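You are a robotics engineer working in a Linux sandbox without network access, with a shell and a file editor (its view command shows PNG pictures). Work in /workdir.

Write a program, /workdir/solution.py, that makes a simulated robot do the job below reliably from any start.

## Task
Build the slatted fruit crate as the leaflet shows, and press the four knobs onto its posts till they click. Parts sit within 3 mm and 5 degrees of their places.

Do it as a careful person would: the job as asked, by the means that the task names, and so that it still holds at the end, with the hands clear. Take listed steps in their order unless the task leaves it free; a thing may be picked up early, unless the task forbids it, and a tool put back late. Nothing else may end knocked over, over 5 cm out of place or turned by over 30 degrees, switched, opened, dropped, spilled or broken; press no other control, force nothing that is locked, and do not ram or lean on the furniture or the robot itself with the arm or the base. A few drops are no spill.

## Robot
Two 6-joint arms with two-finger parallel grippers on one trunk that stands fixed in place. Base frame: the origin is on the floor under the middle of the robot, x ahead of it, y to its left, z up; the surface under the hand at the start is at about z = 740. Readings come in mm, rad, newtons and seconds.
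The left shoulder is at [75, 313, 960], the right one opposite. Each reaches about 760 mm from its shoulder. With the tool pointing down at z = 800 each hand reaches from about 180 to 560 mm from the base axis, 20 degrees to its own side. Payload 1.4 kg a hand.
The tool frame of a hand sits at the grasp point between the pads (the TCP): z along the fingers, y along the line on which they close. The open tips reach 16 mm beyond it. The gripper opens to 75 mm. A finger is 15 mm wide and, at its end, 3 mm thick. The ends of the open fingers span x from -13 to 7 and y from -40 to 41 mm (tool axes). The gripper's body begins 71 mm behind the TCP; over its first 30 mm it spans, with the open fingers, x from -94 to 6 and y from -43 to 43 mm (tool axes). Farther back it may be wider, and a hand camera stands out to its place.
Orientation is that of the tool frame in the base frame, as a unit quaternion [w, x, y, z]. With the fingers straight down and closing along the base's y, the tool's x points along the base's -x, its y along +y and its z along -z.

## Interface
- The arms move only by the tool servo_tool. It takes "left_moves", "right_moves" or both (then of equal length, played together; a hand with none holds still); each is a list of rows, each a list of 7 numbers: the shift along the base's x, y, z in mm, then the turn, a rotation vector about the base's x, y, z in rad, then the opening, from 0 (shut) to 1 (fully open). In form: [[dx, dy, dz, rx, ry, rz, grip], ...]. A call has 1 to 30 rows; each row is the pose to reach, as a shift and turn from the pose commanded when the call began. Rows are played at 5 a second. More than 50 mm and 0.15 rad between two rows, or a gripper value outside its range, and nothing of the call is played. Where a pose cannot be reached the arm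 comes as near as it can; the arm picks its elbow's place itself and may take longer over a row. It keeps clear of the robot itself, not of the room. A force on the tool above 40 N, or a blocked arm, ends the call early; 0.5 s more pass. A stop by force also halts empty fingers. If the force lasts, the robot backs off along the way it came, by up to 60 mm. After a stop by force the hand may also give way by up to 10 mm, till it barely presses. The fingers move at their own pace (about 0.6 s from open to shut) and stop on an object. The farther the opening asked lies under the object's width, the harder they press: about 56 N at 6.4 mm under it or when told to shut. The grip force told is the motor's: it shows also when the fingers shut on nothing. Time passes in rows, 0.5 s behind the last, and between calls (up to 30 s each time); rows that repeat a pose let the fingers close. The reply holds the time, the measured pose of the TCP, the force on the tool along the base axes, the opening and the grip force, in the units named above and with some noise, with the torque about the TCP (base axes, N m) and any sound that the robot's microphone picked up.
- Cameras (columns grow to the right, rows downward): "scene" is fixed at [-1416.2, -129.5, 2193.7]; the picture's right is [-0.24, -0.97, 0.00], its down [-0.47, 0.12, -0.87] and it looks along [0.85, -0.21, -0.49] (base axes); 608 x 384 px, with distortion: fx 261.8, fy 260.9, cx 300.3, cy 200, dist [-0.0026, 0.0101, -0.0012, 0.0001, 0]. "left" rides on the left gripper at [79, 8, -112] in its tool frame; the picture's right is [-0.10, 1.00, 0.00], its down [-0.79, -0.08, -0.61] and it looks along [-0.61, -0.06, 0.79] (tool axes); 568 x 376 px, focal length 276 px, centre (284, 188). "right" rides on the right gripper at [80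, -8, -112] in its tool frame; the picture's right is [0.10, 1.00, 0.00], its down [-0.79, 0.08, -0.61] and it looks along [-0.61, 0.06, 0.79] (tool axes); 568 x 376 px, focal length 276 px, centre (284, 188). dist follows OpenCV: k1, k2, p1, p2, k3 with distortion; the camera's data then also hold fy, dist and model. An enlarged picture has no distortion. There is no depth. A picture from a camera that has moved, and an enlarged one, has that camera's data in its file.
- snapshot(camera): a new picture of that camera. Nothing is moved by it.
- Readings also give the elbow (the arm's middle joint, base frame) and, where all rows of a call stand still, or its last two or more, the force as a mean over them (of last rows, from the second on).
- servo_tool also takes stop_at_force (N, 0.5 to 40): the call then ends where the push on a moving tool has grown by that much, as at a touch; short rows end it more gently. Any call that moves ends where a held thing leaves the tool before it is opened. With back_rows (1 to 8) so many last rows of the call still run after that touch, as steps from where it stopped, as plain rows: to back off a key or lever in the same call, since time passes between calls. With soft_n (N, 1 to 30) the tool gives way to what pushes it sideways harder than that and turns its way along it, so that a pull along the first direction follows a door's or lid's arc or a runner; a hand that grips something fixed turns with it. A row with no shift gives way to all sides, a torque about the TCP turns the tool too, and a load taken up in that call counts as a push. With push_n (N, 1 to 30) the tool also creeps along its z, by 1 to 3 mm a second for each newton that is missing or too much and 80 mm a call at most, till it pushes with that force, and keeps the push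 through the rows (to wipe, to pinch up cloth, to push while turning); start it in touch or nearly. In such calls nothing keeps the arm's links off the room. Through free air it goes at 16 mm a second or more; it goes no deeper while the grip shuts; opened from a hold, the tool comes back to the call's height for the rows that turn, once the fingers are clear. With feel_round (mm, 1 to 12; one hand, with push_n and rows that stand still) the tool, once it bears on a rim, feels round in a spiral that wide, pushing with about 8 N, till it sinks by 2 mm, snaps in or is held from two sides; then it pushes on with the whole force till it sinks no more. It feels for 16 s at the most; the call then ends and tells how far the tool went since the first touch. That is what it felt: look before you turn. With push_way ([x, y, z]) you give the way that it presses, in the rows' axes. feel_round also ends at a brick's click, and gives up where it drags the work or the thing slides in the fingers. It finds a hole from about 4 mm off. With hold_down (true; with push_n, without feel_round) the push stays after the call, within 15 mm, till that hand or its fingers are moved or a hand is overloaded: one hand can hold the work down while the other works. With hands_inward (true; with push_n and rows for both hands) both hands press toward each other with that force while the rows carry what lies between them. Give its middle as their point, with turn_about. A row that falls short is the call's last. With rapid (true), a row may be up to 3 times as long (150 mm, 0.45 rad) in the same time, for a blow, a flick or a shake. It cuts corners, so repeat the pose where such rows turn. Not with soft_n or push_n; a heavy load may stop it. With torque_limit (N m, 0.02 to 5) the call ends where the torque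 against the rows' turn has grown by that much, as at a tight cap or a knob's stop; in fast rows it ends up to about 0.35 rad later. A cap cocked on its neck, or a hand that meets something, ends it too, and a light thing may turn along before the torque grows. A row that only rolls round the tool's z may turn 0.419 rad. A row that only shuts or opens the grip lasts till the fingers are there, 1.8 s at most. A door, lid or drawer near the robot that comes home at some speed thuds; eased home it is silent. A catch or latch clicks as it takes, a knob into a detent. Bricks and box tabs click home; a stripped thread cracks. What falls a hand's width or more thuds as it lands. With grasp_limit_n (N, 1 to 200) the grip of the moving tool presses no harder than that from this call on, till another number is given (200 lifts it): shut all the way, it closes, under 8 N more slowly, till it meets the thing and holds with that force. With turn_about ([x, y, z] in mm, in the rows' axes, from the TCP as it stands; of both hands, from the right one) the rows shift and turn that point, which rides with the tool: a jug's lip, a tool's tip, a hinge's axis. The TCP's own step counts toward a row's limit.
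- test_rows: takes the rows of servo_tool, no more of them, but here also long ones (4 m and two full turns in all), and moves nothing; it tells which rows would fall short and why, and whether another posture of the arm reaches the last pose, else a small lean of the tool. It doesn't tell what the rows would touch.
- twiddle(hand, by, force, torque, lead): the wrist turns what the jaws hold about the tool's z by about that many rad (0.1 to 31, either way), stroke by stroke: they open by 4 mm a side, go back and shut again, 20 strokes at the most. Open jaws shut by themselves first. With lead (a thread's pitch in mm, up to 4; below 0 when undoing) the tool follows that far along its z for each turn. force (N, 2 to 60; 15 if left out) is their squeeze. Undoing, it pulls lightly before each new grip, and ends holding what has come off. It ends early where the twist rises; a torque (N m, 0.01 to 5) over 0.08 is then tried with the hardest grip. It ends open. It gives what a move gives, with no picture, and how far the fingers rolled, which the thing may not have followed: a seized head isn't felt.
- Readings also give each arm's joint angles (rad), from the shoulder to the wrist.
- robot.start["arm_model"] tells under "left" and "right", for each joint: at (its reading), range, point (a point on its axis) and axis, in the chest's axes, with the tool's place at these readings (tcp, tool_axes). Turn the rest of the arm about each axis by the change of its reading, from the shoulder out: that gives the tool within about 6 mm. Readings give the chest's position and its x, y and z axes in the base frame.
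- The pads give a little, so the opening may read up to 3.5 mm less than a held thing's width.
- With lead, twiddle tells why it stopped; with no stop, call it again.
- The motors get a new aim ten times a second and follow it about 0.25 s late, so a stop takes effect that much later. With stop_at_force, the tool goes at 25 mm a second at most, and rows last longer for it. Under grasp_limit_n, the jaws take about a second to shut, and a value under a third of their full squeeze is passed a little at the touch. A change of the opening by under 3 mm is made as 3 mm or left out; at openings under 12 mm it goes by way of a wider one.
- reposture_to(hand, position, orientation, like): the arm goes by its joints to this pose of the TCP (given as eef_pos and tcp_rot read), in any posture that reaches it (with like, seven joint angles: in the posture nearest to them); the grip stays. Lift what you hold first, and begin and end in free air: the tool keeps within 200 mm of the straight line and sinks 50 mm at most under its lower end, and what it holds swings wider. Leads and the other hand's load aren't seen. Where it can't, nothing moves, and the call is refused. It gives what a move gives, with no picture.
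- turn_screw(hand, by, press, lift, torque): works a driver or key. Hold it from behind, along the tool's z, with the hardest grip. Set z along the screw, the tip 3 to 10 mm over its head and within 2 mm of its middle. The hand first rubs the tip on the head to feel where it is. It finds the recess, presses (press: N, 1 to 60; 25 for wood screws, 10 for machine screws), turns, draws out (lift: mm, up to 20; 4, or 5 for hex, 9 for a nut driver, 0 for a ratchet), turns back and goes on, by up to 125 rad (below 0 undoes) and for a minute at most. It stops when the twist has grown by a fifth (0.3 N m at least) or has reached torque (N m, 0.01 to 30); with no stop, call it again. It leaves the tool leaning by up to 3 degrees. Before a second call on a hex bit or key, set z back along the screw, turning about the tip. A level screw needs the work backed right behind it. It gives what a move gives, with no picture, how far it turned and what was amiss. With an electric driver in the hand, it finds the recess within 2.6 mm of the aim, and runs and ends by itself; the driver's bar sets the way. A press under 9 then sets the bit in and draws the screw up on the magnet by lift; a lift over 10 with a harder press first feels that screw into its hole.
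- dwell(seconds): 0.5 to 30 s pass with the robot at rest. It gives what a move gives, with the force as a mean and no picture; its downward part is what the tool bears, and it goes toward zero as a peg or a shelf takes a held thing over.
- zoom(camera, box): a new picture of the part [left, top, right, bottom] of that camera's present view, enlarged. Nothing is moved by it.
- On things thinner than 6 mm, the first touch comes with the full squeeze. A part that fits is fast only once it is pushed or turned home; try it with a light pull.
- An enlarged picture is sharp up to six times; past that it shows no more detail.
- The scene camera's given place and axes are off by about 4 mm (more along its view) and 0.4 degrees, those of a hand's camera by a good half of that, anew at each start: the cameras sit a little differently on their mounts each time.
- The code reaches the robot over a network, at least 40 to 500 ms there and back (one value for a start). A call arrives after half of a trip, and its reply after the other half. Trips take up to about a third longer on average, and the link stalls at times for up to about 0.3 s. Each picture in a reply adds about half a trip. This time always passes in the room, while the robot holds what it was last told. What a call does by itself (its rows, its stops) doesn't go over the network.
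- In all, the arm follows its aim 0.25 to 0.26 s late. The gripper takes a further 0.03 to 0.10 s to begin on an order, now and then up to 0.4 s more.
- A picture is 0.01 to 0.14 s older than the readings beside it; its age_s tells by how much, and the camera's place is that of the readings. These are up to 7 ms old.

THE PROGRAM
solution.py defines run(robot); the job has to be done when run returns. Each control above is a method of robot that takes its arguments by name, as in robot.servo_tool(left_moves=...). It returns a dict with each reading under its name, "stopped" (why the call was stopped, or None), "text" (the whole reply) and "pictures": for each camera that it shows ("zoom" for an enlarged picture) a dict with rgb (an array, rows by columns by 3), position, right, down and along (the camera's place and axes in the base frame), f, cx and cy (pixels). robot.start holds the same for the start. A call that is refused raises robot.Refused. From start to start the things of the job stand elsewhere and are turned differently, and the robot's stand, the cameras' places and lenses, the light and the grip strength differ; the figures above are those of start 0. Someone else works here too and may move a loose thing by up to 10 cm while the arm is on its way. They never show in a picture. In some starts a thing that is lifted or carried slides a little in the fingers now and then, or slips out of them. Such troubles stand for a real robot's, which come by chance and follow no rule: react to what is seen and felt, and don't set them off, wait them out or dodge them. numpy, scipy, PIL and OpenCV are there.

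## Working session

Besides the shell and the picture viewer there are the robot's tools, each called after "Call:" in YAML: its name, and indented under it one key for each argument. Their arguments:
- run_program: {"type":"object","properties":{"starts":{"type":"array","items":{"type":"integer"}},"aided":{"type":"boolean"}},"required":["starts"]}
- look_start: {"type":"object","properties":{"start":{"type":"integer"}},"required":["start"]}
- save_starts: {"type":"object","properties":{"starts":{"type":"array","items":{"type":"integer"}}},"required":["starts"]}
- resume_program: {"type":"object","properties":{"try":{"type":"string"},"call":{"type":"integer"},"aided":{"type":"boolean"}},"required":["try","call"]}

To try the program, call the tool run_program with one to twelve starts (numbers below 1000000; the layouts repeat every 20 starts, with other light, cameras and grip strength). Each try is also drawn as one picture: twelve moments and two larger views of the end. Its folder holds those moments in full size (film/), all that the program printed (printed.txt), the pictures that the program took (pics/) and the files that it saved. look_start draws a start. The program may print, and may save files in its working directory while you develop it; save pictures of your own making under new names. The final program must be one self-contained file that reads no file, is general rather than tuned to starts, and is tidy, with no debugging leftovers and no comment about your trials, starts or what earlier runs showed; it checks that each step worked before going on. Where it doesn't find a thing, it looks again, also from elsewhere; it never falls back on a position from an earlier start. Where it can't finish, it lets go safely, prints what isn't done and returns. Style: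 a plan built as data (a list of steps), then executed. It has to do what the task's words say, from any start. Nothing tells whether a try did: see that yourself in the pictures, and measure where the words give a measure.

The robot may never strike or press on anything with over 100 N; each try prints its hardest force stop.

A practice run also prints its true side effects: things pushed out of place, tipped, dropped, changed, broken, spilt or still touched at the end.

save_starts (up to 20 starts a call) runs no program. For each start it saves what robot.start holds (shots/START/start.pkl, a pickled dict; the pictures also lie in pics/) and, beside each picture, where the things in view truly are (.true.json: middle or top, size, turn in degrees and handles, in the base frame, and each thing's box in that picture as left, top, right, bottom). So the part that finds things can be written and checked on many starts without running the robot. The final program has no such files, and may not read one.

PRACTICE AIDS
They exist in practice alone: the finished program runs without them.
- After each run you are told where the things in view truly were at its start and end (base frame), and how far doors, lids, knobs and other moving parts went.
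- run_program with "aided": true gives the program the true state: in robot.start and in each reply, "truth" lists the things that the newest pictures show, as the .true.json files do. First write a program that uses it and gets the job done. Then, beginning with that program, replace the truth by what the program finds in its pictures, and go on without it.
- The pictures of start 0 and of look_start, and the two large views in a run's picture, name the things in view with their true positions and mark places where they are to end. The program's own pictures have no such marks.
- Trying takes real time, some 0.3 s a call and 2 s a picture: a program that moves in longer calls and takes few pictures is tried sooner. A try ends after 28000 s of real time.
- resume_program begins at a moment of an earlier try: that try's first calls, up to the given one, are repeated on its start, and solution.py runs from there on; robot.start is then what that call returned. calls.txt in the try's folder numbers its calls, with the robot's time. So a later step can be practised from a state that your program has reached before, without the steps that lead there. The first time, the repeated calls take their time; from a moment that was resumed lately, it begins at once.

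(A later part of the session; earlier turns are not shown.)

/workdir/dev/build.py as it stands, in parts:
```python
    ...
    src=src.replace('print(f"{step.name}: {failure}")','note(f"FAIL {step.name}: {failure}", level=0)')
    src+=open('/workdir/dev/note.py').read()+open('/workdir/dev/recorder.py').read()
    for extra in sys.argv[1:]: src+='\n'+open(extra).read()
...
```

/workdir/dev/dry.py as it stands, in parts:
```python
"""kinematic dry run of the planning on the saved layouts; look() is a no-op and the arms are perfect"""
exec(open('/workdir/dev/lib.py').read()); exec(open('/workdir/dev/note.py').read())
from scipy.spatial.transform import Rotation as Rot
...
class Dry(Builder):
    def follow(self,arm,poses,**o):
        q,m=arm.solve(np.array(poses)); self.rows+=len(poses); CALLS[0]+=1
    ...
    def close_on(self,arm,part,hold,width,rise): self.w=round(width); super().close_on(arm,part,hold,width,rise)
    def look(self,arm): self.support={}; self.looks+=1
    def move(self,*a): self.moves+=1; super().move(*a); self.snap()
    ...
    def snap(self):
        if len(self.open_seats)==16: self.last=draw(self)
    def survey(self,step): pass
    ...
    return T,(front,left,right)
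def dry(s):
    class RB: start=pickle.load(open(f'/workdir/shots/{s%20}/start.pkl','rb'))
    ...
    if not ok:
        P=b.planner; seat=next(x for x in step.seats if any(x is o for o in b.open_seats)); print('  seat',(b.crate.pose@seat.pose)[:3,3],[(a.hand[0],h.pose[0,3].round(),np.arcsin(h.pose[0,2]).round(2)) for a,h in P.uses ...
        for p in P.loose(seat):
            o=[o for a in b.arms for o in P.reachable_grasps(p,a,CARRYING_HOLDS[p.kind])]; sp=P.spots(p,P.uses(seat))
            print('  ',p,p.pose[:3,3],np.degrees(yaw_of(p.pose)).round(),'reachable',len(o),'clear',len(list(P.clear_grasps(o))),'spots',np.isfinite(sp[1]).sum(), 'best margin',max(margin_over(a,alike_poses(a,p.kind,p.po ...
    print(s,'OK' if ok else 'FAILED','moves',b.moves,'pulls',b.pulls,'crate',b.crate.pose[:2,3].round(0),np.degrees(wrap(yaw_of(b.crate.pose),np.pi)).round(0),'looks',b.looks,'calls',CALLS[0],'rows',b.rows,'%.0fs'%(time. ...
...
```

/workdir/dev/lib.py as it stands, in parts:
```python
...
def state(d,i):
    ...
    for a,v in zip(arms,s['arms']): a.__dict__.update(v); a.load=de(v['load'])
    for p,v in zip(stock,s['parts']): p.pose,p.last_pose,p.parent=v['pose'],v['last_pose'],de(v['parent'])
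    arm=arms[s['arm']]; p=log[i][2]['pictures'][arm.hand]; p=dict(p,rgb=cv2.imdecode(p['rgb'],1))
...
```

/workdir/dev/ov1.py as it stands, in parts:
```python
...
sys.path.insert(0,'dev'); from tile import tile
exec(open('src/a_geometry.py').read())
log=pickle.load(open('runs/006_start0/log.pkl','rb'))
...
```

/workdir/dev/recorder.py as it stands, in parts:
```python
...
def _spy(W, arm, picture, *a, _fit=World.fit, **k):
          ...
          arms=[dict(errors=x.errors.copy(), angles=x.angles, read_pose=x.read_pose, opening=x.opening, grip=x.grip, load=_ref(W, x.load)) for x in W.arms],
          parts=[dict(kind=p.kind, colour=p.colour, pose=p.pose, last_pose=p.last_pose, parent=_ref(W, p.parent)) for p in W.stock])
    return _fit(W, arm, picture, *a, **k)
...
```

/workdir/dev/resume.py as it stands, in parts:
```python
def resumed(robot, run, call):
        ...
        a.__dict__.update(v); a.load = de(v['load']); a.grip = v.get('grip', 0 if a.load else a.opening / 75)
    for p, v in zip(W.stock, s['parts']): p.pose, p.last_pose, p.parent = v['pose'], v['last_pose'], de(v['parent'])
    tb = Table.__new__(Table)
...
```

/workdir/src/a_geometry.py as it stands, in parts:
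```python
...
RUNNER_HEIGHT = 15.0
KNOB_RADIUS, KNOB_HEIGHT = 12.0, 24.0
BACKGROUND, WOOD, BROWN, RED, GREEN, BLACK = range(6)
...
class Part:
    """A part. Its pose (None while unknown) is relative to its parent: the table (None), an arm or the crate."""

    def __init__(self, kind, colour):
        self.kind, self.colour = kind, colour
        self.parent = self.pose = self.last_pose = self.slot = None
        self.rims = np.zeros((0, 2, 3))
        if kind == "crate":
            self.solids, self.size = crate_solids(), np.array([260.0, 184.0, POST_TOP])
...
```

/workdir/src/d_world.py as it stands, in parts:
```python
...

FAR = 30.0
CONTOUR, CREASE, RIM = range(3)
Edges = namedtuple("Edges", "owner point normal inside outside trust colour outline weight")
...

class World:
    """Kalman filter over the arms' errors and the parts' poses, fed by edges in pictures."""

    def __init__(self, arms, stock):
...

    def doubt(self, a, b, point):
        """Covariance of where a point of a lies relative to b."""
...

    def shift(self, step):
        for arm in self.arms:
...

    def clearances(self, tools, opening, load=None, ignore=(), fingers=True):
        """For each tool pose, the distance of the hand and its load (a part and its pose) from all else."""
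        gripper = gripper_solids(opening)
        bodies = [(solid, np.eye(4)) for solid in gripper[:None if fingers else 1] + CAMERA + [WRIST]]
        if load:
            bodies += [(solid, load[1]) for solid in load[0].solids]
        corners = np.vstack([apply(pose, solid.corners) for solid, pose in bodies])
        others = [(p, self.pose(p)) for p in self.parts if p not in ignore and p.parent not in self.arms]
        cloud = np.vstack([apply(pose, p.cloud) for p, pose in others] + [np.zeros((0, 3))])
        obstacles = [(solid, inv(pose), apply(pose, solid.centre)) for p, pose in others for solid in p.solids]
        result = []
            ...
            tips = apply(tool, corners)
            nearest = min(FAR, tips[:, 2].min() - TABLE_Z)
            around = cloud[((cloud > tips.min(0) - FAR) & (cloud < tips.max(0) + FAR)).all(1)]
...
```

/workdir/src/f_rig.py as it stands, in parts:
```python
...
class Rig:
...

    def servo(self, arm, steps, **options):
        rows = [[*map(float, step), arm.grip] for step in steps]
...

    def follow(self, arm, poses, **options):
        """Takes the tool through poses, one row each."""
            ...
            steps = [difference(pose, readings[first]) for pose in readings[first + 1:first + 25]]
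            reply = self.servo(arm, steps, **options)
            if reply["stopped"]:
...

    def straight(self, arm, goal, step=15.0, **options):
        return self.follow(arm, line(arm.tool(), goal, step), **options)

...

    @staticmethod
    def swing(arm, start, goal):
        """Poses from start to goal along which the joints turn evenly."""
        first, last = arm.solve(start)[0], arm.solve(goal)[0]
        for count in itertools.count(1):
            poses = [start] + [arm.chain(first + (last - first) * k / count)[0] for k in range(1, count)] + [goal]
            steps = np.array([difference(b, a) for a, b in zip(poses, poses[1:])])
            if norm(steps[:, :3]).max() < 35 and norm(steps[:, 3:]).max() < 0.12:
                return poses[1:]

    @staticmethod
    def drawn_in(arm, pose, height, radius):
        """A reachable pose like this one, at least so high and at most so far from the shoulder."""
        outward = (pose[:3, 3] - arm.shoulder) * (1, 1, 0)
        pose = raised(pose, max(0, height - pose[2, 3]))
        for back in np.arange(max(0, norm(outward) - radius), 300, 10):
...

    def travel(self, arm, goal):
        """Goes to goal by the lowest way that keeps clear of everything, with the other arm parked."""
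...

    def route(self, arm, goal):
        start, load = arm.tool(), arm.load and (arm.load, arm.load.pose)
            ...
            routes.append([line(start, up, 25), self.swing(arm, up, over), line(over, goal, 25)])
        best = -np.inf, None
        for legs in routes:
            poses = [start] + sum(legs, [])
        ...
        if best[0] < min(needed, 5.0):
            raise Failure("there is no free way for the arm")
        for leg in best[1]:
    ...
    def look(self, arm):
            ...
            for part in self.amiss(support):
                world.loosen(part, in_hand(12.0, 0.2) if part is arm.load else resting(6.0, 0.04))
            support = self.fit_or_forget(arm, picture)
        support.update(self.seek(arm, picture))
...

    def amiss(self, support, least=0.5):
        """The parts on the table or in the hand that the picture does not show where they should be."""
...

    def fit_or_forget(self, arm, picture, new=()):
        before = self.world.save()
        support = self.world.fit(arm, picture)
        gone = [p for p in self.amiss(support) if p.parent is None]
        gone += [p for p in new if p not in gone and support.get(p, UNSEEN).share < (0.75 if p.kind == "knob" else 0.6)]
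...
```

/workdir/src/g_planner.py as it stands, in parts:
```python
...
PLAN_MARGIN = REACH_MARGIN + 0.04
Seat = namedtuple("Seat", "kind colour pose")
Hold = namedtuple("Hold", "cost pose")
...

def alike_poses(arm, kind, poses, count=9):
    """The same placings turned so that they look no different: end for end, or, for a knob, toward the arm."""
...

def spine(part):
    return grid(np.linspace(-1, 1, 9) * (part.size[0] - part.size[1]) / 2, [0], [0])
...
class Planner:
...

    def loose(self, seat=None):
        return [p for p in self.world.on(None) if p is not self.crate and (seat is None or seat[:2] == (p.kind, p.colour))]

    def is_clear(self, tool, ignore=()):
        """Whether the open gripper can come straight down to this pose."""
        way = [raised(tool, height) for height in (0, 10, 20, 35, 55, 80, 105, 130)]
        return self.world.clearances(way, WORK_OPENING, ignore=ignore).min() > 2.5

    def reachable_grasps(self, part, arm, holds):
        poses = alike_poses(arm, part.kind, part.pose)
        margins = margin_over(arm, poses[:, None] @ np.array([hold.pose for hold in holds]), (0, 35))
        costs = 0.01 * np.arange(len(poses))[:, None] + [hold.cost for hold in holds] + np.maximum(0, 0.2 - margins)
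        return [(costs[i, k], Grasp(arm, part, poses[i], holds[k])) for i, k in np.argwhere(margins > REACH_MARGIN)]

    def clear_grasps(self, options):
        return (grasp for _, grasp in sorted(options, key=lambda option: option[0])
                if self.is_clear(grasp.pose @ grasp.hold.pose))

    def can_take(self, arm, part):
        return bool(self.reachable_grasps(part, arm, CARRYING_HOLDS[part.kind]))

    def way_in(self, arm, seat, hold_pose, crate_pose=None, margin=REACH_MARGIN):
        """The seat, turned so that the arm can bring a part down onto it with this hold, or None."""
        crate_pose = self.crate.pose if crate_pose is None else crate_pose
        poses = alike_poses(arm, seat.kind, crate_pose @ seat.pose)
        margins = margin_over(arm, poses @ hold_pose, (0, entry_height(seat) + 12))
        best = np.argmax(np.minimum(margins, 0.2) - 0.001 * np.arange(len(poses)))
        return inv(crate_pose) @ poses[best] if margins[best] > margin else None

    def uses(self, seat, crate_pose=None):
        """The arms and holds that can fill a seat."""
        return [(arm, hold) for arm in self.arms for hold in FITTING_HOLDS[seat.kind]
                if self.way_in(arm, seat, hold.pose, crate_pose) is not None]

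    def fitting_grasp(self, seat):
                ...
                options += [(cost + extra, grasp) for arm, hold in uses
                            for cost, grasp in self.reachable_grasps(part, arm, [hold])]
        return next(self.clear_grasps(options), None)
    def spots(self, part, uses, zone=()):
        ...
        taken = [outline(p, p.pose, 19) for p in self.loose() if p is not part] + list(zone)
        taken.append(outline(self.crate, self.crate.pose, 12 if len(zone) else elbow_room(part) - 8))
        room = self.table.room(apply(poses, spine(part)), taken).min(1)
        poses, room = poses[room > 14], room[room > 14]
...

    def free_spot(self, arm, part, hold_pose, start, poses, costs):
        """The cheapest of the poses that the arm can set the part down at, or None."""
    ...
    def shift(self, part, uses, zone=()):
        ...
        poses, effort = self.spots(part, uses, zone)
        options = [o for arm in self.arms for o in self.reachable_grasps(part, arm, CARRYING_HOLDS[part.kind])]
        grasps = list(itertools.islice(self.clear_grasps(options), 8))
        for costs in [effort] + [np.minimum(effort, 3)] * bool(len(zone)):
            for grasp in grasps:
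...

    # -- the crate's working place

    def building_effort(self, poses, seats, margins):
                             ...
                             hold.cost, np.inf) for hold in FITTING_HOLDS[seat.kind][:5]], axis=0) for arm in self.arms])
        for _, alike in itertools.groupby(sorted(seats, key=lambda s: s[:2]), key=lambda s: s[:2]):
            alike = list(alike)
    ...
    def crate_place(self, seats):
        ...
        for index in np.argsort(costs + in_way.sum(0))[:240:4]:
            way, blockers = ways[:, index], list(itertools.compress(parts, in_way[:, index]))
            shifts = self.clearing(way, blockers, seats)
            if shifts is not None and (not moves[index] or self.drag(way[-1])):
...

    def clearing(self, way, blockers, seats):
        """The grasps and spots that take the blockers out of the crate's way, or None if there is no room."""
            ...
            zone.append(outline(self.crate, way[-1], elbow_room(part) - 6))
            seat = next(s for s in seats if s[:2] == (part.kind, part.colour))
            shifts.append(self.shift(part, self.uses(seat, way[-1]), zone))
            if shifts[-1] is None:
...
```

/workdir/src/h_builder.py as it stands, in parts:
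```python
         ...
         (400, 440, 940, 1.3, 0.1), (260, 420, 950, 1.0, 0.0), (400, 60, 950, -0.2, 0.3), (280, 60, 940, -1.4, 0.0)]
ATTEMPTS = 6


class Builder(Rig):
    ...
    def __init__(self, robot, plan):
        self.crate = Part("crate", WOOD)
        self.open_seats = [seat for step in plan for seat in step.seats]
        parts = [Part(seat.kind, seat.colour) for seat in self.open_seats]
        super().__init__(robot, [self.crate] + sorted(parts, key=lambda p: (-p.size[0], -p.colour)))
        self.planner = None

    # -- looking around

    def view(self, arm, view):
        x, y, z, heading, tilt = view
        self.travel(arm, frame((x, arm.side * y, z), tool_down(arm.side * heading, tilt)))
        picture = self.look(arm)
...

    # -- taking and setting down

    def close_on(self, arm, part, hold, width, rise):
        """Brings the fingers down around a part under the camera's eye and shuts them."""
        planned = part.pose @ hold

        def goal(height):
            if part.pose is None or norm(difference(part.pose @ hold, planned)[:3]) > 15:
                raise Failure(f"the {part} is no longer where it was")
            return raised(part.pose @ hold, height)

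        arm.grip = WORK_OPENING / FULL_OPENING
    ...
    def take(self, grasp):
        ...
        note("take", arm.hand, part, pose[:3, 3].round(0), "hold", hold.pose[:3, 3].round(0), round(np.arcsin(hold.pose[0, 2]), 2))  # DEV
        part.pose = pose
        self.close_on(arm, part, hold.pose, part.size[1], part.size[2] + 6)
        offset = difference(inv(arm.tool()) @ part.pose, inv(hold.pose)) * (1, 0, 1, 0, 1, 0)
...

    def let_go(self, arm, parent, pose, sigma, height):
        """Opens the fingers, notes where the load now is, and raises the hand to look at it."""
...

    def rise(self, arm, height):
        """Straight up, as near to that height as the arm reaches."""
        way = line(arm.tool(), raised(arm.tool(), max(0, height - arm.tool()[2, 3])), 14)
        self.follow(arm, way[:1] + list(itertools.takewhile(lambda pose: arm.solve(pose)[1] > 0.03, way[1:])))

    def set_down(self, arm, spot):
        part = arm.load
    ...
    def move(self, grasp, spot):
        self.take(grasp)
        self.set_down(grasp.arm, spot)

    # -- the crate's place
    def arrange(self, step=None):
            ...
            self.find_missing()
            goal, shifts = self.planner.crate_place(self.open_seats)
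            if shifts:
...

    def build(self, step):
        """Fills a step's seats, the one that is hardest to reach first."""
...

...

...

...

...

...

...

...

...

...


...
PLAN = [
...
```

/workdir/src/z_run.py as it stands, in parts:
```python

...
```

```bash
cd /workdir && ls runs/010_start1/film | head -30 | tr '\n' ' '; python3 - <<'EOF'
p='src/a_geometry.py'; s=open(p).read()
s=s.replace('''        self.parent = self.pose = self.last_pose = self.slot = None
''','''        self.parent = self.pose = self.last_pose = self.slot = None
        self.seat = None
''')
s=s.replace('''    """A part. Its pose (None while unknown) is relative to its parent: the table (None), an arm or the crate."""
''','''    """A part. Its pose (None while unknown) is relative to its parent: the table (None), an arm or the crate.

    It has a seat once it is known to sit in its place on the crate.
    """
''')
open(p,'w').write(s)

p='src/d_world.py'; s=open(p).read()
a=s.index('    def doubt('); b=s.index('    def shift(')
s=s[:a]+s[b:]
s=s.replace('''ignore=(), fingers=True):
        """For each tool pose, the distance of the hand and its load (a part and its pose) from all else."""
        gripper = gripper_solids(opening)
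        bodies = [(solid, np.eye(4)) for solid in gripper[:None if fingers else 1] + CAMERA + [WRIST]]
''','''ignore=(), planned=()):
        """For each tool pose, how far the hand and its load stay from the known and the planned parts.

        The load and the planned parts are pairs of a part and its pose.
        """
        bodies = [(solid, np.eye(4)) for solid in gripper_solids(opening) + CAMERA + [WRIST]]
''')
s=s.replace('''p.parent not in self.arms]
        cloud''','''p.parent not in self.arms]
        others += planned
        cloud''')
open(p,'w').write(s)

p='src/f_rig.py'; s=open(p).read()
a=s.index('    def servo('); b=s.index('    def follow(')
s=s[:a]+'''    def servo(self, arm, steps):
        """Plays rows of shifts and turns, takes in the readings and notices a load that has left the fingers."""
        rows = [[*map(float, step), arm.grip] for step in steps]
        try:
            reply = self.robot.servo_tool(**{arm.hand + "_moves": rows})
        except self.robot.Refused as refusal:
            raise Failure(f"a move was refused ({refusal})") from refusal
        before = arm.angles
        for each in self.arms:
            each.read(reply)
        self.world.arm_moved(arm, arm.angles - before)
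        if reply["stopped"] or "heard" in reply["text"]: note("stopped:", reply["stopped"], [l for l in reply["text"].splitlines() if "heard" in l])  # DEV
        for each in self.arms:
            if each.load and each.opening < 12:
                part, each.load = each.load, None
                self.world.forget(part)
                note("lost at", part.last_pose[:3, 3].round(0), level=0)  # DEV
                raise Failure(f"the {part} slipped out of the fingers")
        return reply

'''+s[b:]
s=s.replace('def follow(self, arm, poses, **options):','def follow(self, arm, poses):').replace('self.servo(arm, steps, **options)','self.servo(arm, steps)')
s=s.replace('step=15.0, **options):','step):').replace('line(arm.tool(), goal, step), **options)','line(arm.tool(), goal, step))')
a=s.index('        pose = raised(pose, max(0, height'); b=s.index('    def travel(')
s=s[:a]+'''        least = max(0, norm(outward) - radius)
        backs = np.r_[np.arange(least, least + 250, 10), np.arange(least, least - 150, -10)]
        poses = flat(*(-backs[:, None] * unit(outward)).T[:2], max(0, height - pose[2, 3]), 0) @ pose
        return poses[np.minimum(arm.solve(poses)[1], REACH_MARGIN).argmax()]

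'''+s[b:]
s=s.replace('''                world.loosen(part, in_hand(12.0, 0.2) if part is arm.load else resting(6.0, 0.04))
''','''                world.loosen(part, {None: resting(6.0, 0.04), arm: in_hand(12.0, 0.2)}.get(part.parent, perched(part)))
''')
a=s.index('    def amiss('); b=s.index('    def fit_or_forget(')
s=s[:a]+'''    @staticmethod
    def amiss(support):
        """The loose parts that the picture does not show where they should be; the crate counts with all it holds."""
        result = []
        for part in (p for p in support if p.seat is None):
            whole = [support[p] for p in support if p is part or (p.parent is part and p.seat)]
            length = sum(s.length for s in whole)
            if length > min(1.5 * part.size[0], 250) and sum(s.length * s.share for s in whole) < 0.5 * length:
                result.append(part)
        return result

'''+s[b:]
s=s.replace('gone = [p for p in self.amiss(support) if p.parent is None]','gone = [p for p in self.amiss(support) if p.parent not in self.arms]')
open(p,'w').write(s)

p='src/d_world.py'; s=open(p).read()
s=s.replace('''

class World:''','''

def perched(part):
    """Uncertainty of a part that may have caught anywhere on its posts."""
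    return np.array([2.0, 2.0, 25.0, 0.1, 0.1, 1e-3 if part.kind == "knob" else 0.04])


class World:''')
open(p,'w').write(s)

p='src/g_planner.py'; s=open(p).read()
a=s.index('Seat = namedtuple'); b=s.index('def alike_poses')
s=s[:a]+'''Seat = namedtuple("Seat", "name kind colour pose")
Hold = namedtuple("Hold", "cost pose taking")
Grasp = namedtuple("Grasp", "arm part pose hold")


def hold_at(along, underside, tilt, lean=0.0, cost=0.0):
    """The tool's pose on a part, with the pads about `along` from its middle and the tips just above its underside.

    To reach farther the tool may lean sideways while taking the part, which then rolls into line with the pads.
    """
    pose = frame((along, 0, underside + 3.5 + 16 * np.cos(tilt) + 7 * np.sin(tilt)), tool_down(0, tilt))
    taking = frame(UP * 8 * abs(lean), rot((lean, 0, 0))) @ pose
    return Hold(cost + 0.8 * tilt ** 2 + 4 * abs(lean), pose, taking)


def slat_holds(kind, choices):
    near_hole = HOLE_INSET - SLAT_LENGTH[kind] / 2
    return [hold_at(near_hole + gap, -SLAT_HEIGHT / 2, *angles, cost=abs(gap - 45) / 400) for gap, *angles in choices]


def round_holds(underside, tilts=(0, 0.15, 0.3, 0.45, 0.6)):
    return [hold_at(np.cos(tilt) - 7 * np.sin(tilt), underside, tilt) for tilt in tilts]


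# Holds that keep the near hole in view and let the gripper pass between the posts, and holds for mere carrying.
FITTING_HOLDS = {kind: slat_holds(kind, [(42, 0), (45, 0.15), (50, 0.3), (60, 0.45), (30, 0.1), (56, 0.15), (68, 0.6)])
                 for kind in SLAT_LENGTH}
FITTING_HOLDS["knob"] = round_holds(-KNOB_HEIGHT / 2)
CARRYING_HOLDS = {kind: slat_holds(kind, grid(np.arange(0, length - 60, 15), np.arange(-0.2, 0.9, 0.2),
                                              [0, -0.15, 0.15, -0.3, 0.3]))
                  for kind, length in SLAT_LENGTH.items()}
CARRYING_HOLDS["knob"] = round_holds(-KNOB_HEIGHT / 2, np.arange(-0.15, 0.95, 0.15))


'''+s[b:]
a=s.index('    def loose('); b=s.index('    def way_in(')
s=s[:a]+'''    def loose(self, seat=None):
        """The parts on the table, or those of them that fit a seat."""
        return [p for p in self.world.on(None) if p is not self.crate and (seat is None or fits(p, seat))]

    def is_clear(self, tool, ignore=(), planned=()):
        """Whether the open gripper can come straight down to this pose."""
        stages = [[raised(tool, height) for height in heights] for heights in ((0,), (10, 20, 35, 55, 80, 105, 130))]
        return all(self.world.clearances(way, WORK_OPENING, None, ignore, planned).min() > 2.5 for way in stages)

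    def reachable_grasps(self, part, arm, holds):
        poses = alike_poses(arm, part.kind, self.world.pose(part))
        margins = margin_over(arm, poses[:, None] @ np.array([hold.taking for hold in holds]), (0, 35))
        costs = 0.01 * np.arange(len(poses))[:, None] + [hold.cost for hold in holds] + np.maximum(0, 0.2 - margins)
        return [(costs[i, k], Grasp(arm, part, poses[i], holds[k])) for i, k in np.argwhere(margins > REACH_MARGIN)]

    def clear_grasps(self, options, ignore=(), planned=()):
        return (grasp for _, grasp in sorted(options, key=lambda option: option[0])
                if self.is_clear(grasp.pose @ grasp.hold.taking, ignore, planned))

    def carrying_grasps(self, part, ignore=(), planned=()):
        options = [o for arm in self.arms for o in self.reachable_grasps(part, arm, CARRYING_HOLDS[part.kind])]
        return self.clear_grasps(options, ignore, planned)

    def can_take(self, arm, part):
        return bool(self.reachable_grasps(part, arm, FITTING_HOLDS[part.kind]))

'''+s[b:]
s=s.replace('''def spine(part):''','''def fits(part, seat):
    return (part.kind, part.colour) == (seat.kind, seat.colour)


def spine(part):''')
s=s.replace('''        options = [o for arm in self.arms for o in self.reachable_grasps(part, arm, CARRYING_HOLDS[part.kind])]
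        grasps = list(itertools.islice(self.clear_grasps(options), 8))
''','''        grasps = list(itertools.islice(self.carrying_grasps(part), 8))
''')
s=s.replace('key=lambda s: s[:2]), key=lambda s: s[:2]):','key=lambda s: s[1:3]), key=lambda s: s[1:3]):')
s=s.replace('''            way, blockers = ways[:, index], list(itertools.compress(parts, in_way[:, index]))
''','''            way = ways[:, index]
            blockers = [p for p, near in zip(parts, in_way[:, index]) if near or self.screened(p, way[-1], seats)]
''')
s=s.replace('''    def clearing(self''','''    def screened(self, part, crate_pose, seats):
        """Whether the crate, standing there, will keep the hands from a part when that part's last seat is due."""
        if norm(part.pose[:2, 3] - crate_pose[:2, 3]) > 380:
            return False
        built = [p.seat for p in self.world.stock if p.seat] + seats[:max(i for i, s in enumerate(seats) if fits(part, s))]
        planned = [(next(p for p in self.world.stock if fits(p, seat)), crate_pose @ seat.pose) for seat in built]
        others = [p for p in self.world.stock if p is not part]
        return not any(self.carrying_grasps(part, others, planned + [(self.crate, crate_pose)]))

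    def clearing(self''')
s=s.replace('seat = next(s for s in seats if s[:2] == (part.kind, part.colour))','seat = next(s for s in seats if fits(part, s))')
open(p,'w').write(s)

p='src/h_builder.py'; s=open(p).read()
s=s.replace('''        self.open_seats = [seat for step in plan for seat in step.seats]
        parts = [Part(seat.kind, seat.colour) for seat in self.open_seats]
''','''        self.seats = [seat for step in plan for seat in step.seats]
        parts = [Part(seat.kind, seat.colour) for seat in self.seats]
''')
s=s.replace('''        self.planner = None

''','''        self.planner = None

    def unfilled(self, seats):
        filled = [part.seat.name for part in self.world.stock if part.seat]
        return [seat for seat in seats if seat.name not in filled]

''',1)
s=s.replace('crate_place(self.open_seats)','crate_place(self.unfilled(self.seats))')
s=s.replace('''        planned = part.pose @ hold

        def goal(height):
            if part.pose is None or norm(difference(part.pose @ hold, planned)[:3]) > 15:
                raise Failure(f"the {part} is no longer where it was")
            return raised(part.pose @ hold, height)
''','''        planned = self.world.pose(part)

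        def goal(height):
            return raised(self.still_near(part, planned) @ hold, height)
''')
s=s.replace('''    # -- taking and setting down
''','''    def still_near(self, part, planned):
        """The part's pose, provided that it has not been moved from where it was planned with."""
        if part not in self.world.parts or norm((self.world.pose(part) - planned)[:3, 3]) > 15:
            raise Failure(f"the {part} is no longer where it was")
        return self.world.pose(part)

    # -- taking and setting down
''')
a=s.index('        part.pose = pose\n'); b=s.index('    def let_go(')
s=s[:a]+'''        part.pose = inv(self.world.parent_pose(part)) @ pose
        self.close_on(arm, part, hold.taking, part.size[1], part.size[2] + 6)
        lift = 32 if part.parent is None else max(10, POST_TOP + 20 - part.pose[2, 3])
        offset = difference(inv(arm.tool()) @ self.world.pose(part), inv(hold.taking)) * (1, 0, 1, 0, 1, 0)
        self.world.put(part, arm, displaced(inv(hold.pose), offset), np.array([1.0, 0.3, 1.0, 0.008, 0.015, 0.008]))
        arm.load = part
        self.straight(arm, raised(arm.tool(), lift), 10)
        self.look(arm)

'''+s[b:]
a=s.index('    def build('); b=s.index('    def bring_to_hand(')
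s=s[:a]+'''    def build(self, step):
        """Fills a step's seats, the one that is hardest to reach first."""
        while seats := self.unfilled(step.seats):
            self.find_missing()
            seat = min(seats, key=lambda s: len(self.planner.uses(s)))
            if not self.planner.uses(seat):
                self.arrange()
            grasp = self.planner.fitting_grasp(seat) or self.bring_to_hand(seat)
            self.take(grasp)
            self.crate_planned = self.still_near(self.crate, self.world.pose(self.crate) if self.crate.pose is not None else None)
            pose = self.planner.way_in(grasp.arm, seat, inv(grasp.part.pose), margin=REACH_MARGIN / 2)
            if pose is None:
                raise Failure(f"the {grasp.part} cannot be brought to its place as it is held")
            seat = seat._replace(pose=pose)
            (self.press if seat.kind == "knob" else self.thread)(grasp.arm, seat)
            self.check_seated(grasp.arm, grasp.part, seat)

'''.replace('''            self.take(grasp)
            self.crate_planned = self.still_near(self.crate, self.world.pose(self.crate) if self.crate.pose is not None else None)
''','''            self.crate_planned = self.crate.pose
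            self.take(grasp)
            self.still_near(self.crate, self.crate_planned)
''')+s[b:]
s=s.replace('''        if self.crate.pose is None or norm(self.crate.pose[:3, 3] - self.crate_seen[:3, 3]) > 15:
            raise Failure("the crate is no longer where it was")
        return self.crate.pose @ raised(''','''        return self.still_near(self.crate, self.crate_planned) @ raised(''')
s=s.replace('''        return apply(inv(self.crate.pose) @ self.world.pose(part), mouths) - tips''','''        return apply(inv(self.still_near(self.crate, self.crate_planned)) @ self.world.pose(part), mouths) - tips''')
s=s.replace('''            self.tool_for(arm, seat, 4)
            offsets''','''            offsets''').replace('''            self.tool_for(arm, seat, 0)
''','').replace('''        self.crate_seen = self.crate.pose
''','').replace('self.planner = None\n','self.planner = self.crate_planned = None\n')
a=s.index('        self.let_go(arm, self.crate, seat.pose, np.array([0.7, 0.7, 6.0'); b=s.index('    def withdraw(')
s=s[:a]+'''        self.let_go(arm, self.crate, seat.pose, np.array([0.7, 0.7, 6.0, 0.02, 0.02, 0.005]), TABLE_Z + POST_TOP + 40)

    def press(self, arm, seat):
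        """Presses the knob in the hand onto its post until it clicks, keeping the soft arm from straying sideways."""
        self.enter(arm, seat, 9)
        goal, start, force = arm.as_read(self.tool_for(arm, seat, -14)), arm.read_pose, arm.force[2]
        sent = np.zeros(6)
        for _ in range(30):
            step = difference(goal, arm.read_pose) * (0.8, 0.8, 0, 0.6, 0.6, 0.6) - (0, 0, 2.5, 0, 0, 0)
            reply = self.servo(arm, [step / 2, step])
            sent += step
            note("press", difference(arm.read_pose, goal)[:3].round(1), arm.force, level=2)  # DEV
            clicked = any(sound in reply["text"] for sound in ("snap", "click"))
            if clicked or reply["stopped"] or arm.force[2] - force > PRESS_LIMIT:
                break
        note("pressed", clicked, arm.force, (sent - difference(arm.read_pose, start))[:3].round(1))  # DEV
        if not reply["stopped"]:
            self.servo(arm, np.linspace(0, 1, 7)[1:, None] * (difference(arm.read_pose, start) - sent))
        if not clicked:
            raise Failure("the knob did not click")
        self.let_go(arm, self.crate, seat.pose, np.array([0.7, 0.7, 3.0, 0.02, 0.02, 1e-3]), TABLE_Z + POST_TOP + 50)

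    def check_seated(self, arm, part, seat):
        """Sees that a part that has been let go of sits in its seat, looking again from higher up when in doubt."""
        for height in (0, 25, 25):
            if height:
                self.travel(arm, self.drawn_in(arm, raised(arm.tool(), height), 0, np.inf))
                self.look(arm)
            if part not in self.world.parts:
                raise Failure(f"the {part} has not stayed on the crate")
            miss, support = difference(part.pose, seat.pose), self.support.get(part, UNSEEN)
            note("seated", part, miss[:3].round(1), np.degrees(miss[3:]).round(1), np.round(support, 2))  # DEV
            if norm(miss[:3]) < 4.5 and norm(miss[3:]) < 0.05 and support.share > 0.55 and support.length > 40:
                part.seat = seat
                self.world.put(part, self.crate, displaced(seat.pose, miss * (1, 1, 0, 0, 0, 1)),
                               resting(0.5, 1e-3 if part.kind == "knob" else 0.004))
                return
        raise Failure(f"the {part} has not gone all the way down")

    # -- when something has gone wrong

    def put_away(self, arm):
        """Sets the load down on a free spot from which it is easily taken again."""
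        part = arm.load
        poses, effort = self.planner.spots(part, [(arm, hold) for hold in FITTING_HOLDS[part.kind]])
        spot = self.planner.free_spot(arm, part, inv(part.pose), self.world.pose(part), poses, np.minimum(effort, 3))
        if spot is None:
            raise Failure(f"there is no room to set the {part} down")
        self.set_down(arm, spot)

    def back_off(self):
        """Opens empty hands and raises the hands clear of the posts."""
        for arm in self.out:
            if not arm.load:
                self.set_opening(arm, max(arm.opening, WORK_OPENING - 2))
            self.rise(arm, TABLE_Z + POST_TOP + 40)

    def start_over(self):
        """Gets back to empty hands, with every part found and none left loose on the posts."""
        self.back_off()
        if self.planner is not None:
            self.find_missing()
            for arm in (arm for arm in self.arms if arm.load):
                self.put_away(arm)
            for part in (part for part in self.world.on(self.crate) if part.seat is None):
                grasp = next(self.planner.carrying_grasps(part), None)
                if grasp is None:
                    raise Failure(f"the {part} cannot be taken off the posts")
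                self.take(grasp)
                self.put_away(grasp.arm)

'''+s[b:]
s=s.replace('self.free_hands()','self.start_over()').replace('ATTEMPTS = 6\n','ATTEMPTS = 6\nPRESS_LIMIT = 34.0\n')
s=s.replace('''    return [Seat(kind, colour, flat(*place)) for place in places]''','''    return [Seat(f"layer {number}, side {side}", kind, colour, flat(*place)) for side, place in enumerate(places)]''')
s=s.replace('''KNOB_SEATS = [Seat("knob", BROWN, flat(x, y, RUNNER_HEIGHT + 6 * SLAT_HEIGHT + KNOB_HEIGHT / 2, 0)) for x, y in POSTS]''','''KNOB_SEATS = [Seat(f"post {number}", "knob", BROWN, flat(x, y, POST_TOP - KNOB_DEPTH + KNOB_HEIGHT / 2, 0))
              for number, (x, y) in enumerate(POSTS)]''')
s=s.replace('''        part, depth = arm.load, 12
''','''        depth = 12
''').replace('self.tool_for(arm, seat, -14)','self.tool_for(arm, seat, -KNOB_DEPTH)')
open(p,'w').write(s)
p='src/a_geometry.py'; s=open(p).read()
s=s.replace('KNOB_RADIUS, KNOB_HEIGHT = 12.0, 24.0','KNOB_RADIUS, KNOB_HEIGHT, KNOB_DEPTH = 12.0, 24.0, 14.5')
open(p,'w').write(s)

s=open('dev/dry.py').read()
s=s.replace("len(self.open_seats)==16","len(self.unfilled(self.seats))==16").replace("next(x for x in step.seats if any(x is o for o in b.open_seats))","b.unfilled(b.seats)[0]")
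s=s.replace("def look(self,arm): self.support={};","def servo(self,arm,steps): return {'stopped':None,'text':'snap'}\n    def look(self,arm): self.support={p:Support(100,1) for p in self.world.stock};")
s=s.replace("print('  seat',(b.crate.pose@seat.pose)[:3,3],[(a.hand[0],h.pose[0,3].round(),np.arcsin(h.pose[0,2]).round(2)) for a,h in P.uses(seat)])","print('  seat',(b.crate.pose@seat.pose)[:3,3],len(P.uses(seat)))").replace("np.array([h.pose for h","np.array([h.taking for h")
s=s.replace("def dry(s):","ATTEMPTS=1\ndef dry(s):")
open('dev/dry.py','w').write(s)
s=open('dev/recorder.py').read(); s=s.replace("last_pose=p.last_pose, parent","last_pose=p.last_pose, seat=p.seat and tuple(p.seat), parent"); open('dev/recorder.py','w').write(s)
s=open('dev/resume.py').read(); s=s.replace("v['last_pose'], de(v['parent'])","v['last_pose'], de(v['parent']); p.seat = v.get('seat') and Seat(*v['seat'])"); open('dev/resume.py','w').write(s)
s=open('dev/lib.py').read(); s=s.replace("v['last_pose'],de(v['parent'])","v['last_pose'],de(v['parent']); p.seat=v.get('seat') and Seat(*v['seat'])"); open('dev/lib.py','w').write(s)
EOF
export OMP_NUM_THREADS=1 OPENBLAS_NUM_THREADS=1; time V=0 python3 dev/dry.py 2>&1 | uniq | cut -c1-160
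```

```text
00_0s.png 01_29s.png 02_58s.png 03_98s.png 04_130s.png 05_162s.png 06_207s.png 07_259s.png 08_327s.png 09_453s.png 10_559s.png 11_671s.png 1 OK moves 2 pulls 1 crate [436. -40.] 69.0 looks 144 calls 222 rows 1368 12s
last two short slats: no part for this step can be brought within reach
  seat [339.63  30.63 836.  ] 14
   short plain slat [565. 593. 749.] 140.0 reachable 89 clear 0 spots 14830 best margin 0.32
0 FAILED moves 3 pulls 1 crate [412. 120.] 51.0 looks 94 calls 148 rows 902 17s
2 OK moves 1 pulls 1 crate [ 412. -120.] 36.0 looks 138 calls 211 rows 1286 12s
3 OK moves 0 pulls 1 crate [ 436. -180.] -10.0 looks 132 calls 202 rows 1277 12s
4 OK moves 2 pulls 1 crate [400.  20.] 88.0 looks 144 calls 227 rows 1435 13s
four knobs: there is no free way for the arm
  seat [326.09 130.66 876.5 ] 8
   knob [684.  81. 752.] -19.0 reachable 4 clear 1 spots 3136 best margin 0.27
5 FAILED moves 5 pulls 1 crate [412.  20.] -87.0 looks 148 calls 233 rows 1462 16s
6 OK moves 2 pulls 1 crate [472.   0.] 59.0 looks 144 calls 226 rows 1347 12s
7 OK moves 2 pulls 1 crate [ 424. -100.] 36.0 looks 144 calls 220 rows 1379 12s
8 OK moves 4 pulls 1 crate [460. 120.] 40.0 looks 156 calls 245 rows 1399 14s
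9 OK moves 4 pulls 1 crate [460. -40.] 61.0 looks 156 calls 237 rows 1492 12s
last two short slats: no part for this step can be brought within reach
  seat [422.02 -94.56 836.  ] 9
   short plain slat [640. 180. 749.] 0.0 reachable 113 clear 1 spots 7170 best margin 0.56
10 FAILED moves 6 pulls 1 crate [412.  20.] -85.0 looks 112 calls 174 rows 1103 13s
11 OK moves 4 pulls 1 crate [400.  20.] -89.0 looks 156 calls 242 rows 1556 16s
12 OK moves 2 pulls 1 crate [424.  20.] 82.0 looks 144 calls 225 rows 1370 12s
13 OK moves 2 pulls 1 crate [ 484. -140.] -31.0 looks 144 calls 225 rows 1412 13s
14 OK moves 6 pulls 1 crate [448.  -0.] 67.0 looks 168 calls 266 rows 1642 21s
15 OK moves 0 pulls 1 crate [ 376. -180.] 3.0 looks 132 calls 199 rows 1264 13s
last two short slats: no part for this step can be brought within reach
  seat [426.5  -39.59 836.  ] 13
   short plain slat [606. 587. 749.] 130.0 reachable 0 clear 0 spots 8533 best margin 0.09
17 FAILED moves 1 pulls 1 crate [484.  60.] 60.0 looks 82 calls 133 rows 826 10s
16 OK moves 3 pulls 1 crate [424. -80.] 44.0 looks 150 calls 229 rows 1358 14s
18 OK moves 1 pulls 1 crate [ 400. -200.] -1.0 looks 138 calls 209 rows 1332 10s
19 OK moves 2 pulls 1 crate [ 460. -120.] -20.0 looks 144 calls 222 rows 1370 13s
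real	2m21.737s
user	4m17.566s
sys	0m1.475s
```

```bash
cd /workdir && python3 - <<'EOF'
p='src/d_world.py'; s=open(p).read()
s=s.replace("nearest = min(FAR, tips[:, 2].min() - TABLE_Z)","nearest = min(FAR, tips[:, 2].min() - TABLE_Z + GRAZE)")
s=s.replace("FAR = 30.0\n","FAR = 30.0  # clearances are told up to this\nGRAZE = 2.0  # fingertips may come this much nearer to the table than to parts\n")
open(p,'w').write(s)
p='src/g_planner.py'; s=open(p).read()
s=s.replace('''    taking = frame(UP * 8 * abs(lean), rot((lean, 0, 0))) @ pose
''','''    taking = frame(rotation=rot((lean, 0, 0))) @ pose
    if lean:
        lowest = min(apply(taking, solid.corners)[:, 2].min() for solid in gripper_solids(WORK_OPENING))
        taking = raised(taking, underside + 1 - lowest)
''').replace('[0, -0.15, 0.15, -0.3, 0.3]','[0, -0.18, 0.18, -0.36, 0.36]')
a=s.index('    def free_spot('); b=s.index('    # -- the crate\'s working place')
s=s[:a]+'''    def free_spot(self, arm, part, hold_pose, start, poses, costs, uses, planned=()):
        """The cheapest of the poses where the arm can set the part down and one of the uses can take it, or None."""
        turned = alike_poses(arm, part.kind, poses, 3)
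        costs = costs + norm(turned[..., :3, 3] - start[:3, 3]) / 600 + np.abs(wrap(yaw_of(turned) - yaw_of(start))) / 6
        costs[margin_over(arm, turned @ hold_pose, (0, 35)) < PLAN_MARGIN] = np.inf
        order, tried = np.argsort(costs, axis=None)[:np.isfinite(costs).sum()], []
        for spot in turned.reshape(-1, 4, 4)[order[:3000]]:
            if len(tried) < 40 and all(np.abs(spot - other)[:2] @ (60, 0, 0, 1) @ (1, 1) > 25 for other in tried):
                tried.append(spot)
                options = [o for user, hold in uses for o in self.reachable_grasps(part, spot, user, [hold])]
                if self.is_clear(raised(spot @ hold_pose, 2), [part]) and any(self.clear_grasps(options, [part], planned)):
                    return spot
        return None

    def shift(self, part, uses, zone=(), planned=()):
        """A grasp and a spot outside the zone that bring a part to hand for one of the uses, or None."""
        grasps = list(itertools.islice(self.carrying_grasps(part), 8))
        for wanted in [uses] + [self.all_uses(part)] * bool(len(zone)):
            poses, effort = self.spots(part, wanted, zone)
            for grasp in grasps:
                spot = self.free_spot(grasp.arm, part, grasp.hold.pose, grasp.pose, poses, effort, wanted, planned)
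                if spot is not None:
                    return grasp, spot
        return None

'''+s[b:]
s=s.replace('''    def reachable_grasps(self, part, arm, holds):
        poses = alike_poses(arm, part.kind, self.world.pose(part))''','''    @staticmethod
    def reachable_grasps(part, pose, arm, holds):
        poses = alike_poses(arm, part.kind, pose)''')
s=s.replace('''        options = [o for arm in self.arms for o in self.reachable_grasps(part, arm, CARRYING_HOLDS[part.kind])]
        return''','''        pose, holds = self.world.pose(part), CARRYING_HOLDS[part.kind]
        options = [option for arm in self.arms for option in self.reachable_grasps(part, pose, arm, holds)]
        return''')
s=s.replace('self.reachable_grasps(part, arm, FITTING_HOLDS[part.kind])','self.reachable_grasps(part, part.pose, arm, FITTING_HOLDS[part.kind])').replace('self.reachable_grasps(part, arm, [hold])','self.reachable_grasps(part, part.pose, arm, [hold])')
s=s.replace('''    def uses(self, seat, crate_pose=None):
        """The arms and holds that can fill a seat."""
        return [(arm, hold) for arm in self.arms for hold in FITTING_HOLDS[seat.kind]
                if self.way_in(arm, seat, hold.pose, crate_pose) is not None]
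''','''    def all_uses(self, thing):
        return list(itertools.product(self.arms, FITTING_HOLDS[thing.kind]))

    def uses(self, seat, crate_pose=None):
        """The arms and holds that can fill a seat."""
        return [(arm, hold) for arm, hold in self.all_uses(seat) if self.way_in(arm, seat, hold.pose, crate_pose) is not None]
''')
a=s.index('    def screened('); b=s.index('    def clearing(')
s=s[:a]+'''    def walls(self, part, crate_pose, seats):
        """The crate's parts as they will stand when the part's last seat is due, set back a little to be safe."""
        built = [p.seat for p in self.world.stock if p.seat] + seats[:max(i for i, s in enumerate(seats) if fits(part, s))]
        pose = frame((25, 0, 0)) @ crate_pose
        return [(self.crate, pose)] + [(next(p for p in self.world.stock if fits(p, s)), pose @ s.pose) for s in built]

    def screened(self, part, crate_pose, seats):
        """Whether the crate, standing there, will keep the hands from a part that lies beyond its middle."""
        x, y = part.pose[:2, 3] - crate_pose[:2, 3]
        others = [p for p in self.world.stock if p is not part]
        return x > 0 and abs(y) < 300 and not any(self.carrying_grasps(part, others, self.walls(part, crate_pose, seats)))

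'''+s[b:]
s=s.replace('self.shift(part, self.uses(seat, way[-1]), zone))','self.shift(part, self.uses(seat, way[-1]), zone, self.walls(part, way[-1], seats)))')
open(p,'w').write(s)
p='src/h_builder.py'; s=open(p).read()
s=s.replace('''        poses, effort = self.planner.spots(part, [(arm, hold) for hold in FITTING_HOLDS[part.kind]])
        spot = self.planner.free_spot(arm, part, inv(part.pose), self.world.pose(part), poses, np.minimum(effort, 3))
''','''        uses = self.planner.all_uses(part)
        spot = self.planner.free_spot(arm, part, inv(part.pose), self.world.pose(part), *self.planner.spots(part, uses), uses)
''')
open(p,'w').write(s)
s=open('dev/dry.py').read(); s=s.replace("P.reachable_grasps(p,a,","P.reachable_grasps(p,p.pose,a,"); open('dev/dry.py','w').write(s)
EOF
export OMP_NUM_THREADS=1 OPENBLAS_NUM_THREADS=1; time V=0 python3 dev/dry.py 2>&1 | uniq | cut -c1-160
```

```text
1 OK moves 2 pulls 1 crate [436. -40.] 69.0 looks 144 calls 222 rows 1368 10s
0 OK moves 4 pulls 1 crate [412. 120.] 51.0 looks 156 calls 237 rows 1422 14s
2 OK moves 1 pulls 1 crate [ 412. -120.] 36.0 looks 138 calls 211 rows 1286 10s
3 OK moves 0 pulls 1 crate [ 436. -180.] -10.0 looks 132 calls 202 rows 1277 11s
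4 OK moves 2 pulls 1 crate [400.  20.] 88.0 looks 144 calls 227 rows 1435 12s
5 OK moves 5 pulls 1 crate [412.  20.] -87.0 looks 162 calls 253 rows 1571 15s
6 OK moves 2 pulls 1 crate [472.   0.] 59.0 looks 144 calls 226 rows 1347 10s
7 OK moves 2 pulls 1 crate [ 424. -100.] 36.0 looks 144 calls 220 rows 1379 11s
8 OK moves 4 pulls 1 crate [460. 120.] 40.0 looks 156 calls 245 rows 1399 14s
9 OK moves 4 pulls 1 crate [460. -40.] 61.0 looks 156 calls 237 rows 1492 12s
last two short slats: there is no free way for the arm
  seat [422.02 -94.56 836.  ] 9
10 FAILED moves 3 pulls 1 crate [412.  20.] -85.0 looks 92 calls 148 rows 1008 11s
11 OK moves 4 pulls 1 crate [400.  20.] -89.0 looks 156 calls 242 rows 1556 17s
12 OK moves 2 pulls 1 crate [424.  20.] 82.0 looks 144 calls 225 rows 1370 13s
13 OK moves 2 pulls 1 crate [ 484. -140.] -31.0 looks 144 calls 225 rows 1412 12s
14 OK moves 6 pulls 1 crate [448.  -0.] 67.0 looks 168 calls 266 rows 1642 20s
15 OK moves 0 pulls 1 crate [ 376. -180.] 3.0 looks 132 calls 199 rows 1264 11s
16 OK moves 3 pulls 1 crate [424. -80.] 44.0 looks 150 calls 229 rows 1358 13s
17 OK moves 2 pulls 1 crate [484.  60.] 60.0 looks 144 calls 223 rows 1382 11s
18 OK moves 1 pulls 1 crate [ 400. -200.] -1.0 looks 138 calls 209 rows 1332 10s
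19 OK moves 2 pulls 1 crate [ 460. -120.] -20.0 looks 144 calls 222 rows 1370 12s
real	2m10.833s
user	4m5.859s
sys	0m1.480s
```

```bash
cd /workdir && export OMP_NUM_THREADS=1 OPENBLAS_NUM_THREADS=1; python3 - <<'EOF'
p='src/f_rig.py'; s=open(p).read()
s=s.replace('''            raise Failure("there is no free way for the arm")''','''            note("route", start[:3, 3], goal[:3, 3], self.world.clearances([start, goal], opening, load), best[0], level=0)  # DEV
            raise Failure("there is no free way for the arm")''')
open(p,'w').write(s)
EOF
V=1 python3 dev/dry.py 10 2>&1 | grep -v -e seated -e entered | cut -c1-160 | tail -22
```

```text
[5] set down short plain slat [340. 290. 749.] -90.0
[10] crate place [412.    20.     1.66] cost 1.99 [knob]
[10] take left knob [504.  53. 752.] hold [1. 0. 8.] 0.0
[14] set down knob [470. 280. 752.] 20.0
[19] crate place [412.    20.     1.66] cost 1.99 []
[19] pull right [115.  81. 111.] to [412.  20.] 95.0
[25] crate place [412.    20.     1.66] cost 0.21 []
[25] take left short plain slat [536. 215. 749.] hold [-38.   0.  10.] 0.0
[38] take left short plain slat [340. 290. 749.] hold [-20.   0.  12.] 0.45
[50] take right long plain slat [ 521. -219.  749.] hold [-55.   0.  12.] 0.45
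[63] take right long plain slat [ 555. -386.  749.] hold [-73.   0.  10.] 0.0
[77] take left short plain slat [626. 285. 749.] hold [-30.   0.  12.] 0.3
[90] take left short plain slat [610. 385. 749.] hold [-20.   0.  12.] 0.45
[103] take right long red slat [ 489. -285.  749.] hold [-55.   0.  12.] 0.45
[116] take right long red slat [ 496. -470.  749.] hold [-73.   0.  10.] 0.0
[130] take left short plain slat [569. 504. 749.] hold [-30.   0.  12.] 0.3
[142] take left short plain slat [662. 107. 749.] hold [10.  0. 11.] 0.8
[148] set down short plain slat [630. 150. 749.] -15.0
[148] route [670.46 112.67 792.85] [639.66 147.41 791.67] [4.13 3.37] -1.10327737929026
last two short slats: there is no free way for the arm
  seat [422.02 -94.56 836.  ] 9
10 FAILED moves 3 pulls 1 crate [412.  20.] -85.0 looks 92 calls 148 rows 1008 11s
```

```bash
cd /workdir && export OMP_NUM_THREADS=1 OPENBLAS_NUM_THREADS=1; python3 - <<'EOF'
p='src/f_rig.py'; s=open(p).read()
a=s.index('    def route('); b=s.index('        best = -np.inf, None')
s=s[:a]+'''    @staticmethod
    def upward(arm, pose, height):
        """Poses straight up from pose, as near to that height as the arm reaches."""
        way = line(pose, raised(pose, max(0, height - pose[2, 3])), 14)
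        return way[:1] + list(itertools.takewhile(lambda step: arm.solve(step)[1] > 0.03, way[1:]))

    def routes(self, arm, start, goal):
        """Ways from start to goal, each a list of legs, the quickest first."""
        if norm((goal - start)[:3, 3]) < 150 or not arm.load:
            yield [self.swing(arm, start, goal)]
        for steep, height, radius in itertools.product((False, True), (820, 870, 935, 970), (420, 330, 520)):
            out, back = (self.upward(arm, pose, height) if steep else [] for pose in (start, goal))
            up, over = (self.drawn_in(arm, pose, height, radius) for pose in (start, goal))
            yield [out + line([start, *out][-1], up, 25), self.swing(arm, up, over),
                   line(over, [goal, *back][-1], 25) + [goal, *back][-2::-1]]

    def route(self, arm, goal):
        start, load = arm.tool(), arm.load and (arm.load, arm.load.pose)
        opening = max(arm.opening, round(arm.grip * FULL_OPENING))
        needed = min(20.0, self.world.clearances([start, goal], opening, load).min()) - 1.5
'''+s[b:]
s=s.replace('for legs in routes:','for legs in self.routes(arm, start, goal):')
open(p,'w').write(s)
p='src/h_builder.py'; s=open(p).read()
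a=s.index('    def rise('); b=s.index('    def set_down(')
s=s[:a]+'''    def rise(self, arm, height):
        self.follow(arm, self.upward(arm, arm.tool(), height))

'''+s[b:]
open(p,'w').write(s)
p='src/g_planner.py'; s=open(p).read()
a=s.index('    def carrying_grasps('); b=s.index('    def can_take(')
s=s[:a]+'''    def carrying_options(self, part):
        pose, holds = self.world.pose(part), CARRYING_HOLDS[part.kind]
        options = [option for arm in self.arms for option in self.reachable_grasps(part, pose, arm, holds)]
        return sorted(options, key=lambda option: option[0])

'''+s[b:]
s=s.replace('self.carrying_grasps(part), 8)','self.clear_grasps(self.carrying_options(part)), 8)')
s=s.replace('''        others = [p for p in self.world.stock if p is not part]
        return x > 0 and abs(y) < 300 and not any(self.carrying_grasps(part, others, self.walls(part, crate_pose, seats)))
''','''        if x < 0 or abs(y) > 300:
            return False
        easy = self.carrying_options(part)[:12]
        return not any(self.clear_grasps(easy, self.world.stock, self.walls(part, crate_pose, seats)))
''')
open(p,'w').write(s)
p='src/h_builder.py'; s=open(p).read()
s=s.replace('next(self.planner.carrying_grasps(part), None)','next(self.planner.clear_grasps(self.planner.carrying_options(part)), None)')
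open(p,'w').write(s)
p='src/z_run.py'
open(p,'w').write('''

def run(robot):
    builder = Builder(robot, PLAN)
    for number, step in enumerate(PLAN):
        if not builder.carry_out(step):
            builder.give_up()
            print("Not done: " + "; ".join(later.name for later in PLAN[number:]))
            return
    print("The crate is built.")
''')
p='src/h_builder.py'; s=open(p).read()
s=s.replace('''    def carry_out(''','''    def give_up(self):
        """Sets down what the hands hold and takes them away, as far as that can be done safely."""
        actions = [self.back_off] + [functools.partial(self.put_away, arm) for arm in self.arms if arm.load]
        for action in actions + [self.withdraw]:
            try:
                action()
            except Failure as failure:
                print(f"stopping: {failure}")

    def carry_out(''')
open(p,'w').write(s)
p='src/g_planner.py'; s=open(p).read()
s=s.replace('''        taken.append(outline(self.crate, self.crate.pose, 12 if len(zone) else elbow_room(part) - 8))
''','''        crate_pose = self.crate.last_pose if self.crate.pose is None else self.crate.pose
        taken.append(outline(self.crate, crate_pose, 12 if len(zone) else elbow_room(part) - 8))
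''')
open(p,'w').write(s)
EOF
V=0 python3 dev/dry.py 10 5 0 16 17 11 2>&1 | cut -c1-160 | tail; python3 dev/build.py
```

```text
10 OK moves 3 pulls 1 crate [412.  20.] -85.0 looks 150 calls 237 rows 1533 11s
5 OK moves 5 pulls 1 crate [412.  20.] -87.0 looks 162 calls 253 rows 1571 12s
16 OK moves 3 pulls 1 crate [424. -80.] 44.0 looks 150 calls 229 rows 1358 10s
0 OK moves 4 pulls 1 crate [424. 140.] 51.0 looks 156 calls 242 rows 1435 13s
17 OK moves 2 pulls 1 crate [484.  60.] 60.0 looks 144 calls 223 rows 1382 8s
11 OK moves 4 pulls 1 crate [400.  20.] -89.0 looks 156 calls 242 rows 1556 12s
1890 lines dev
```

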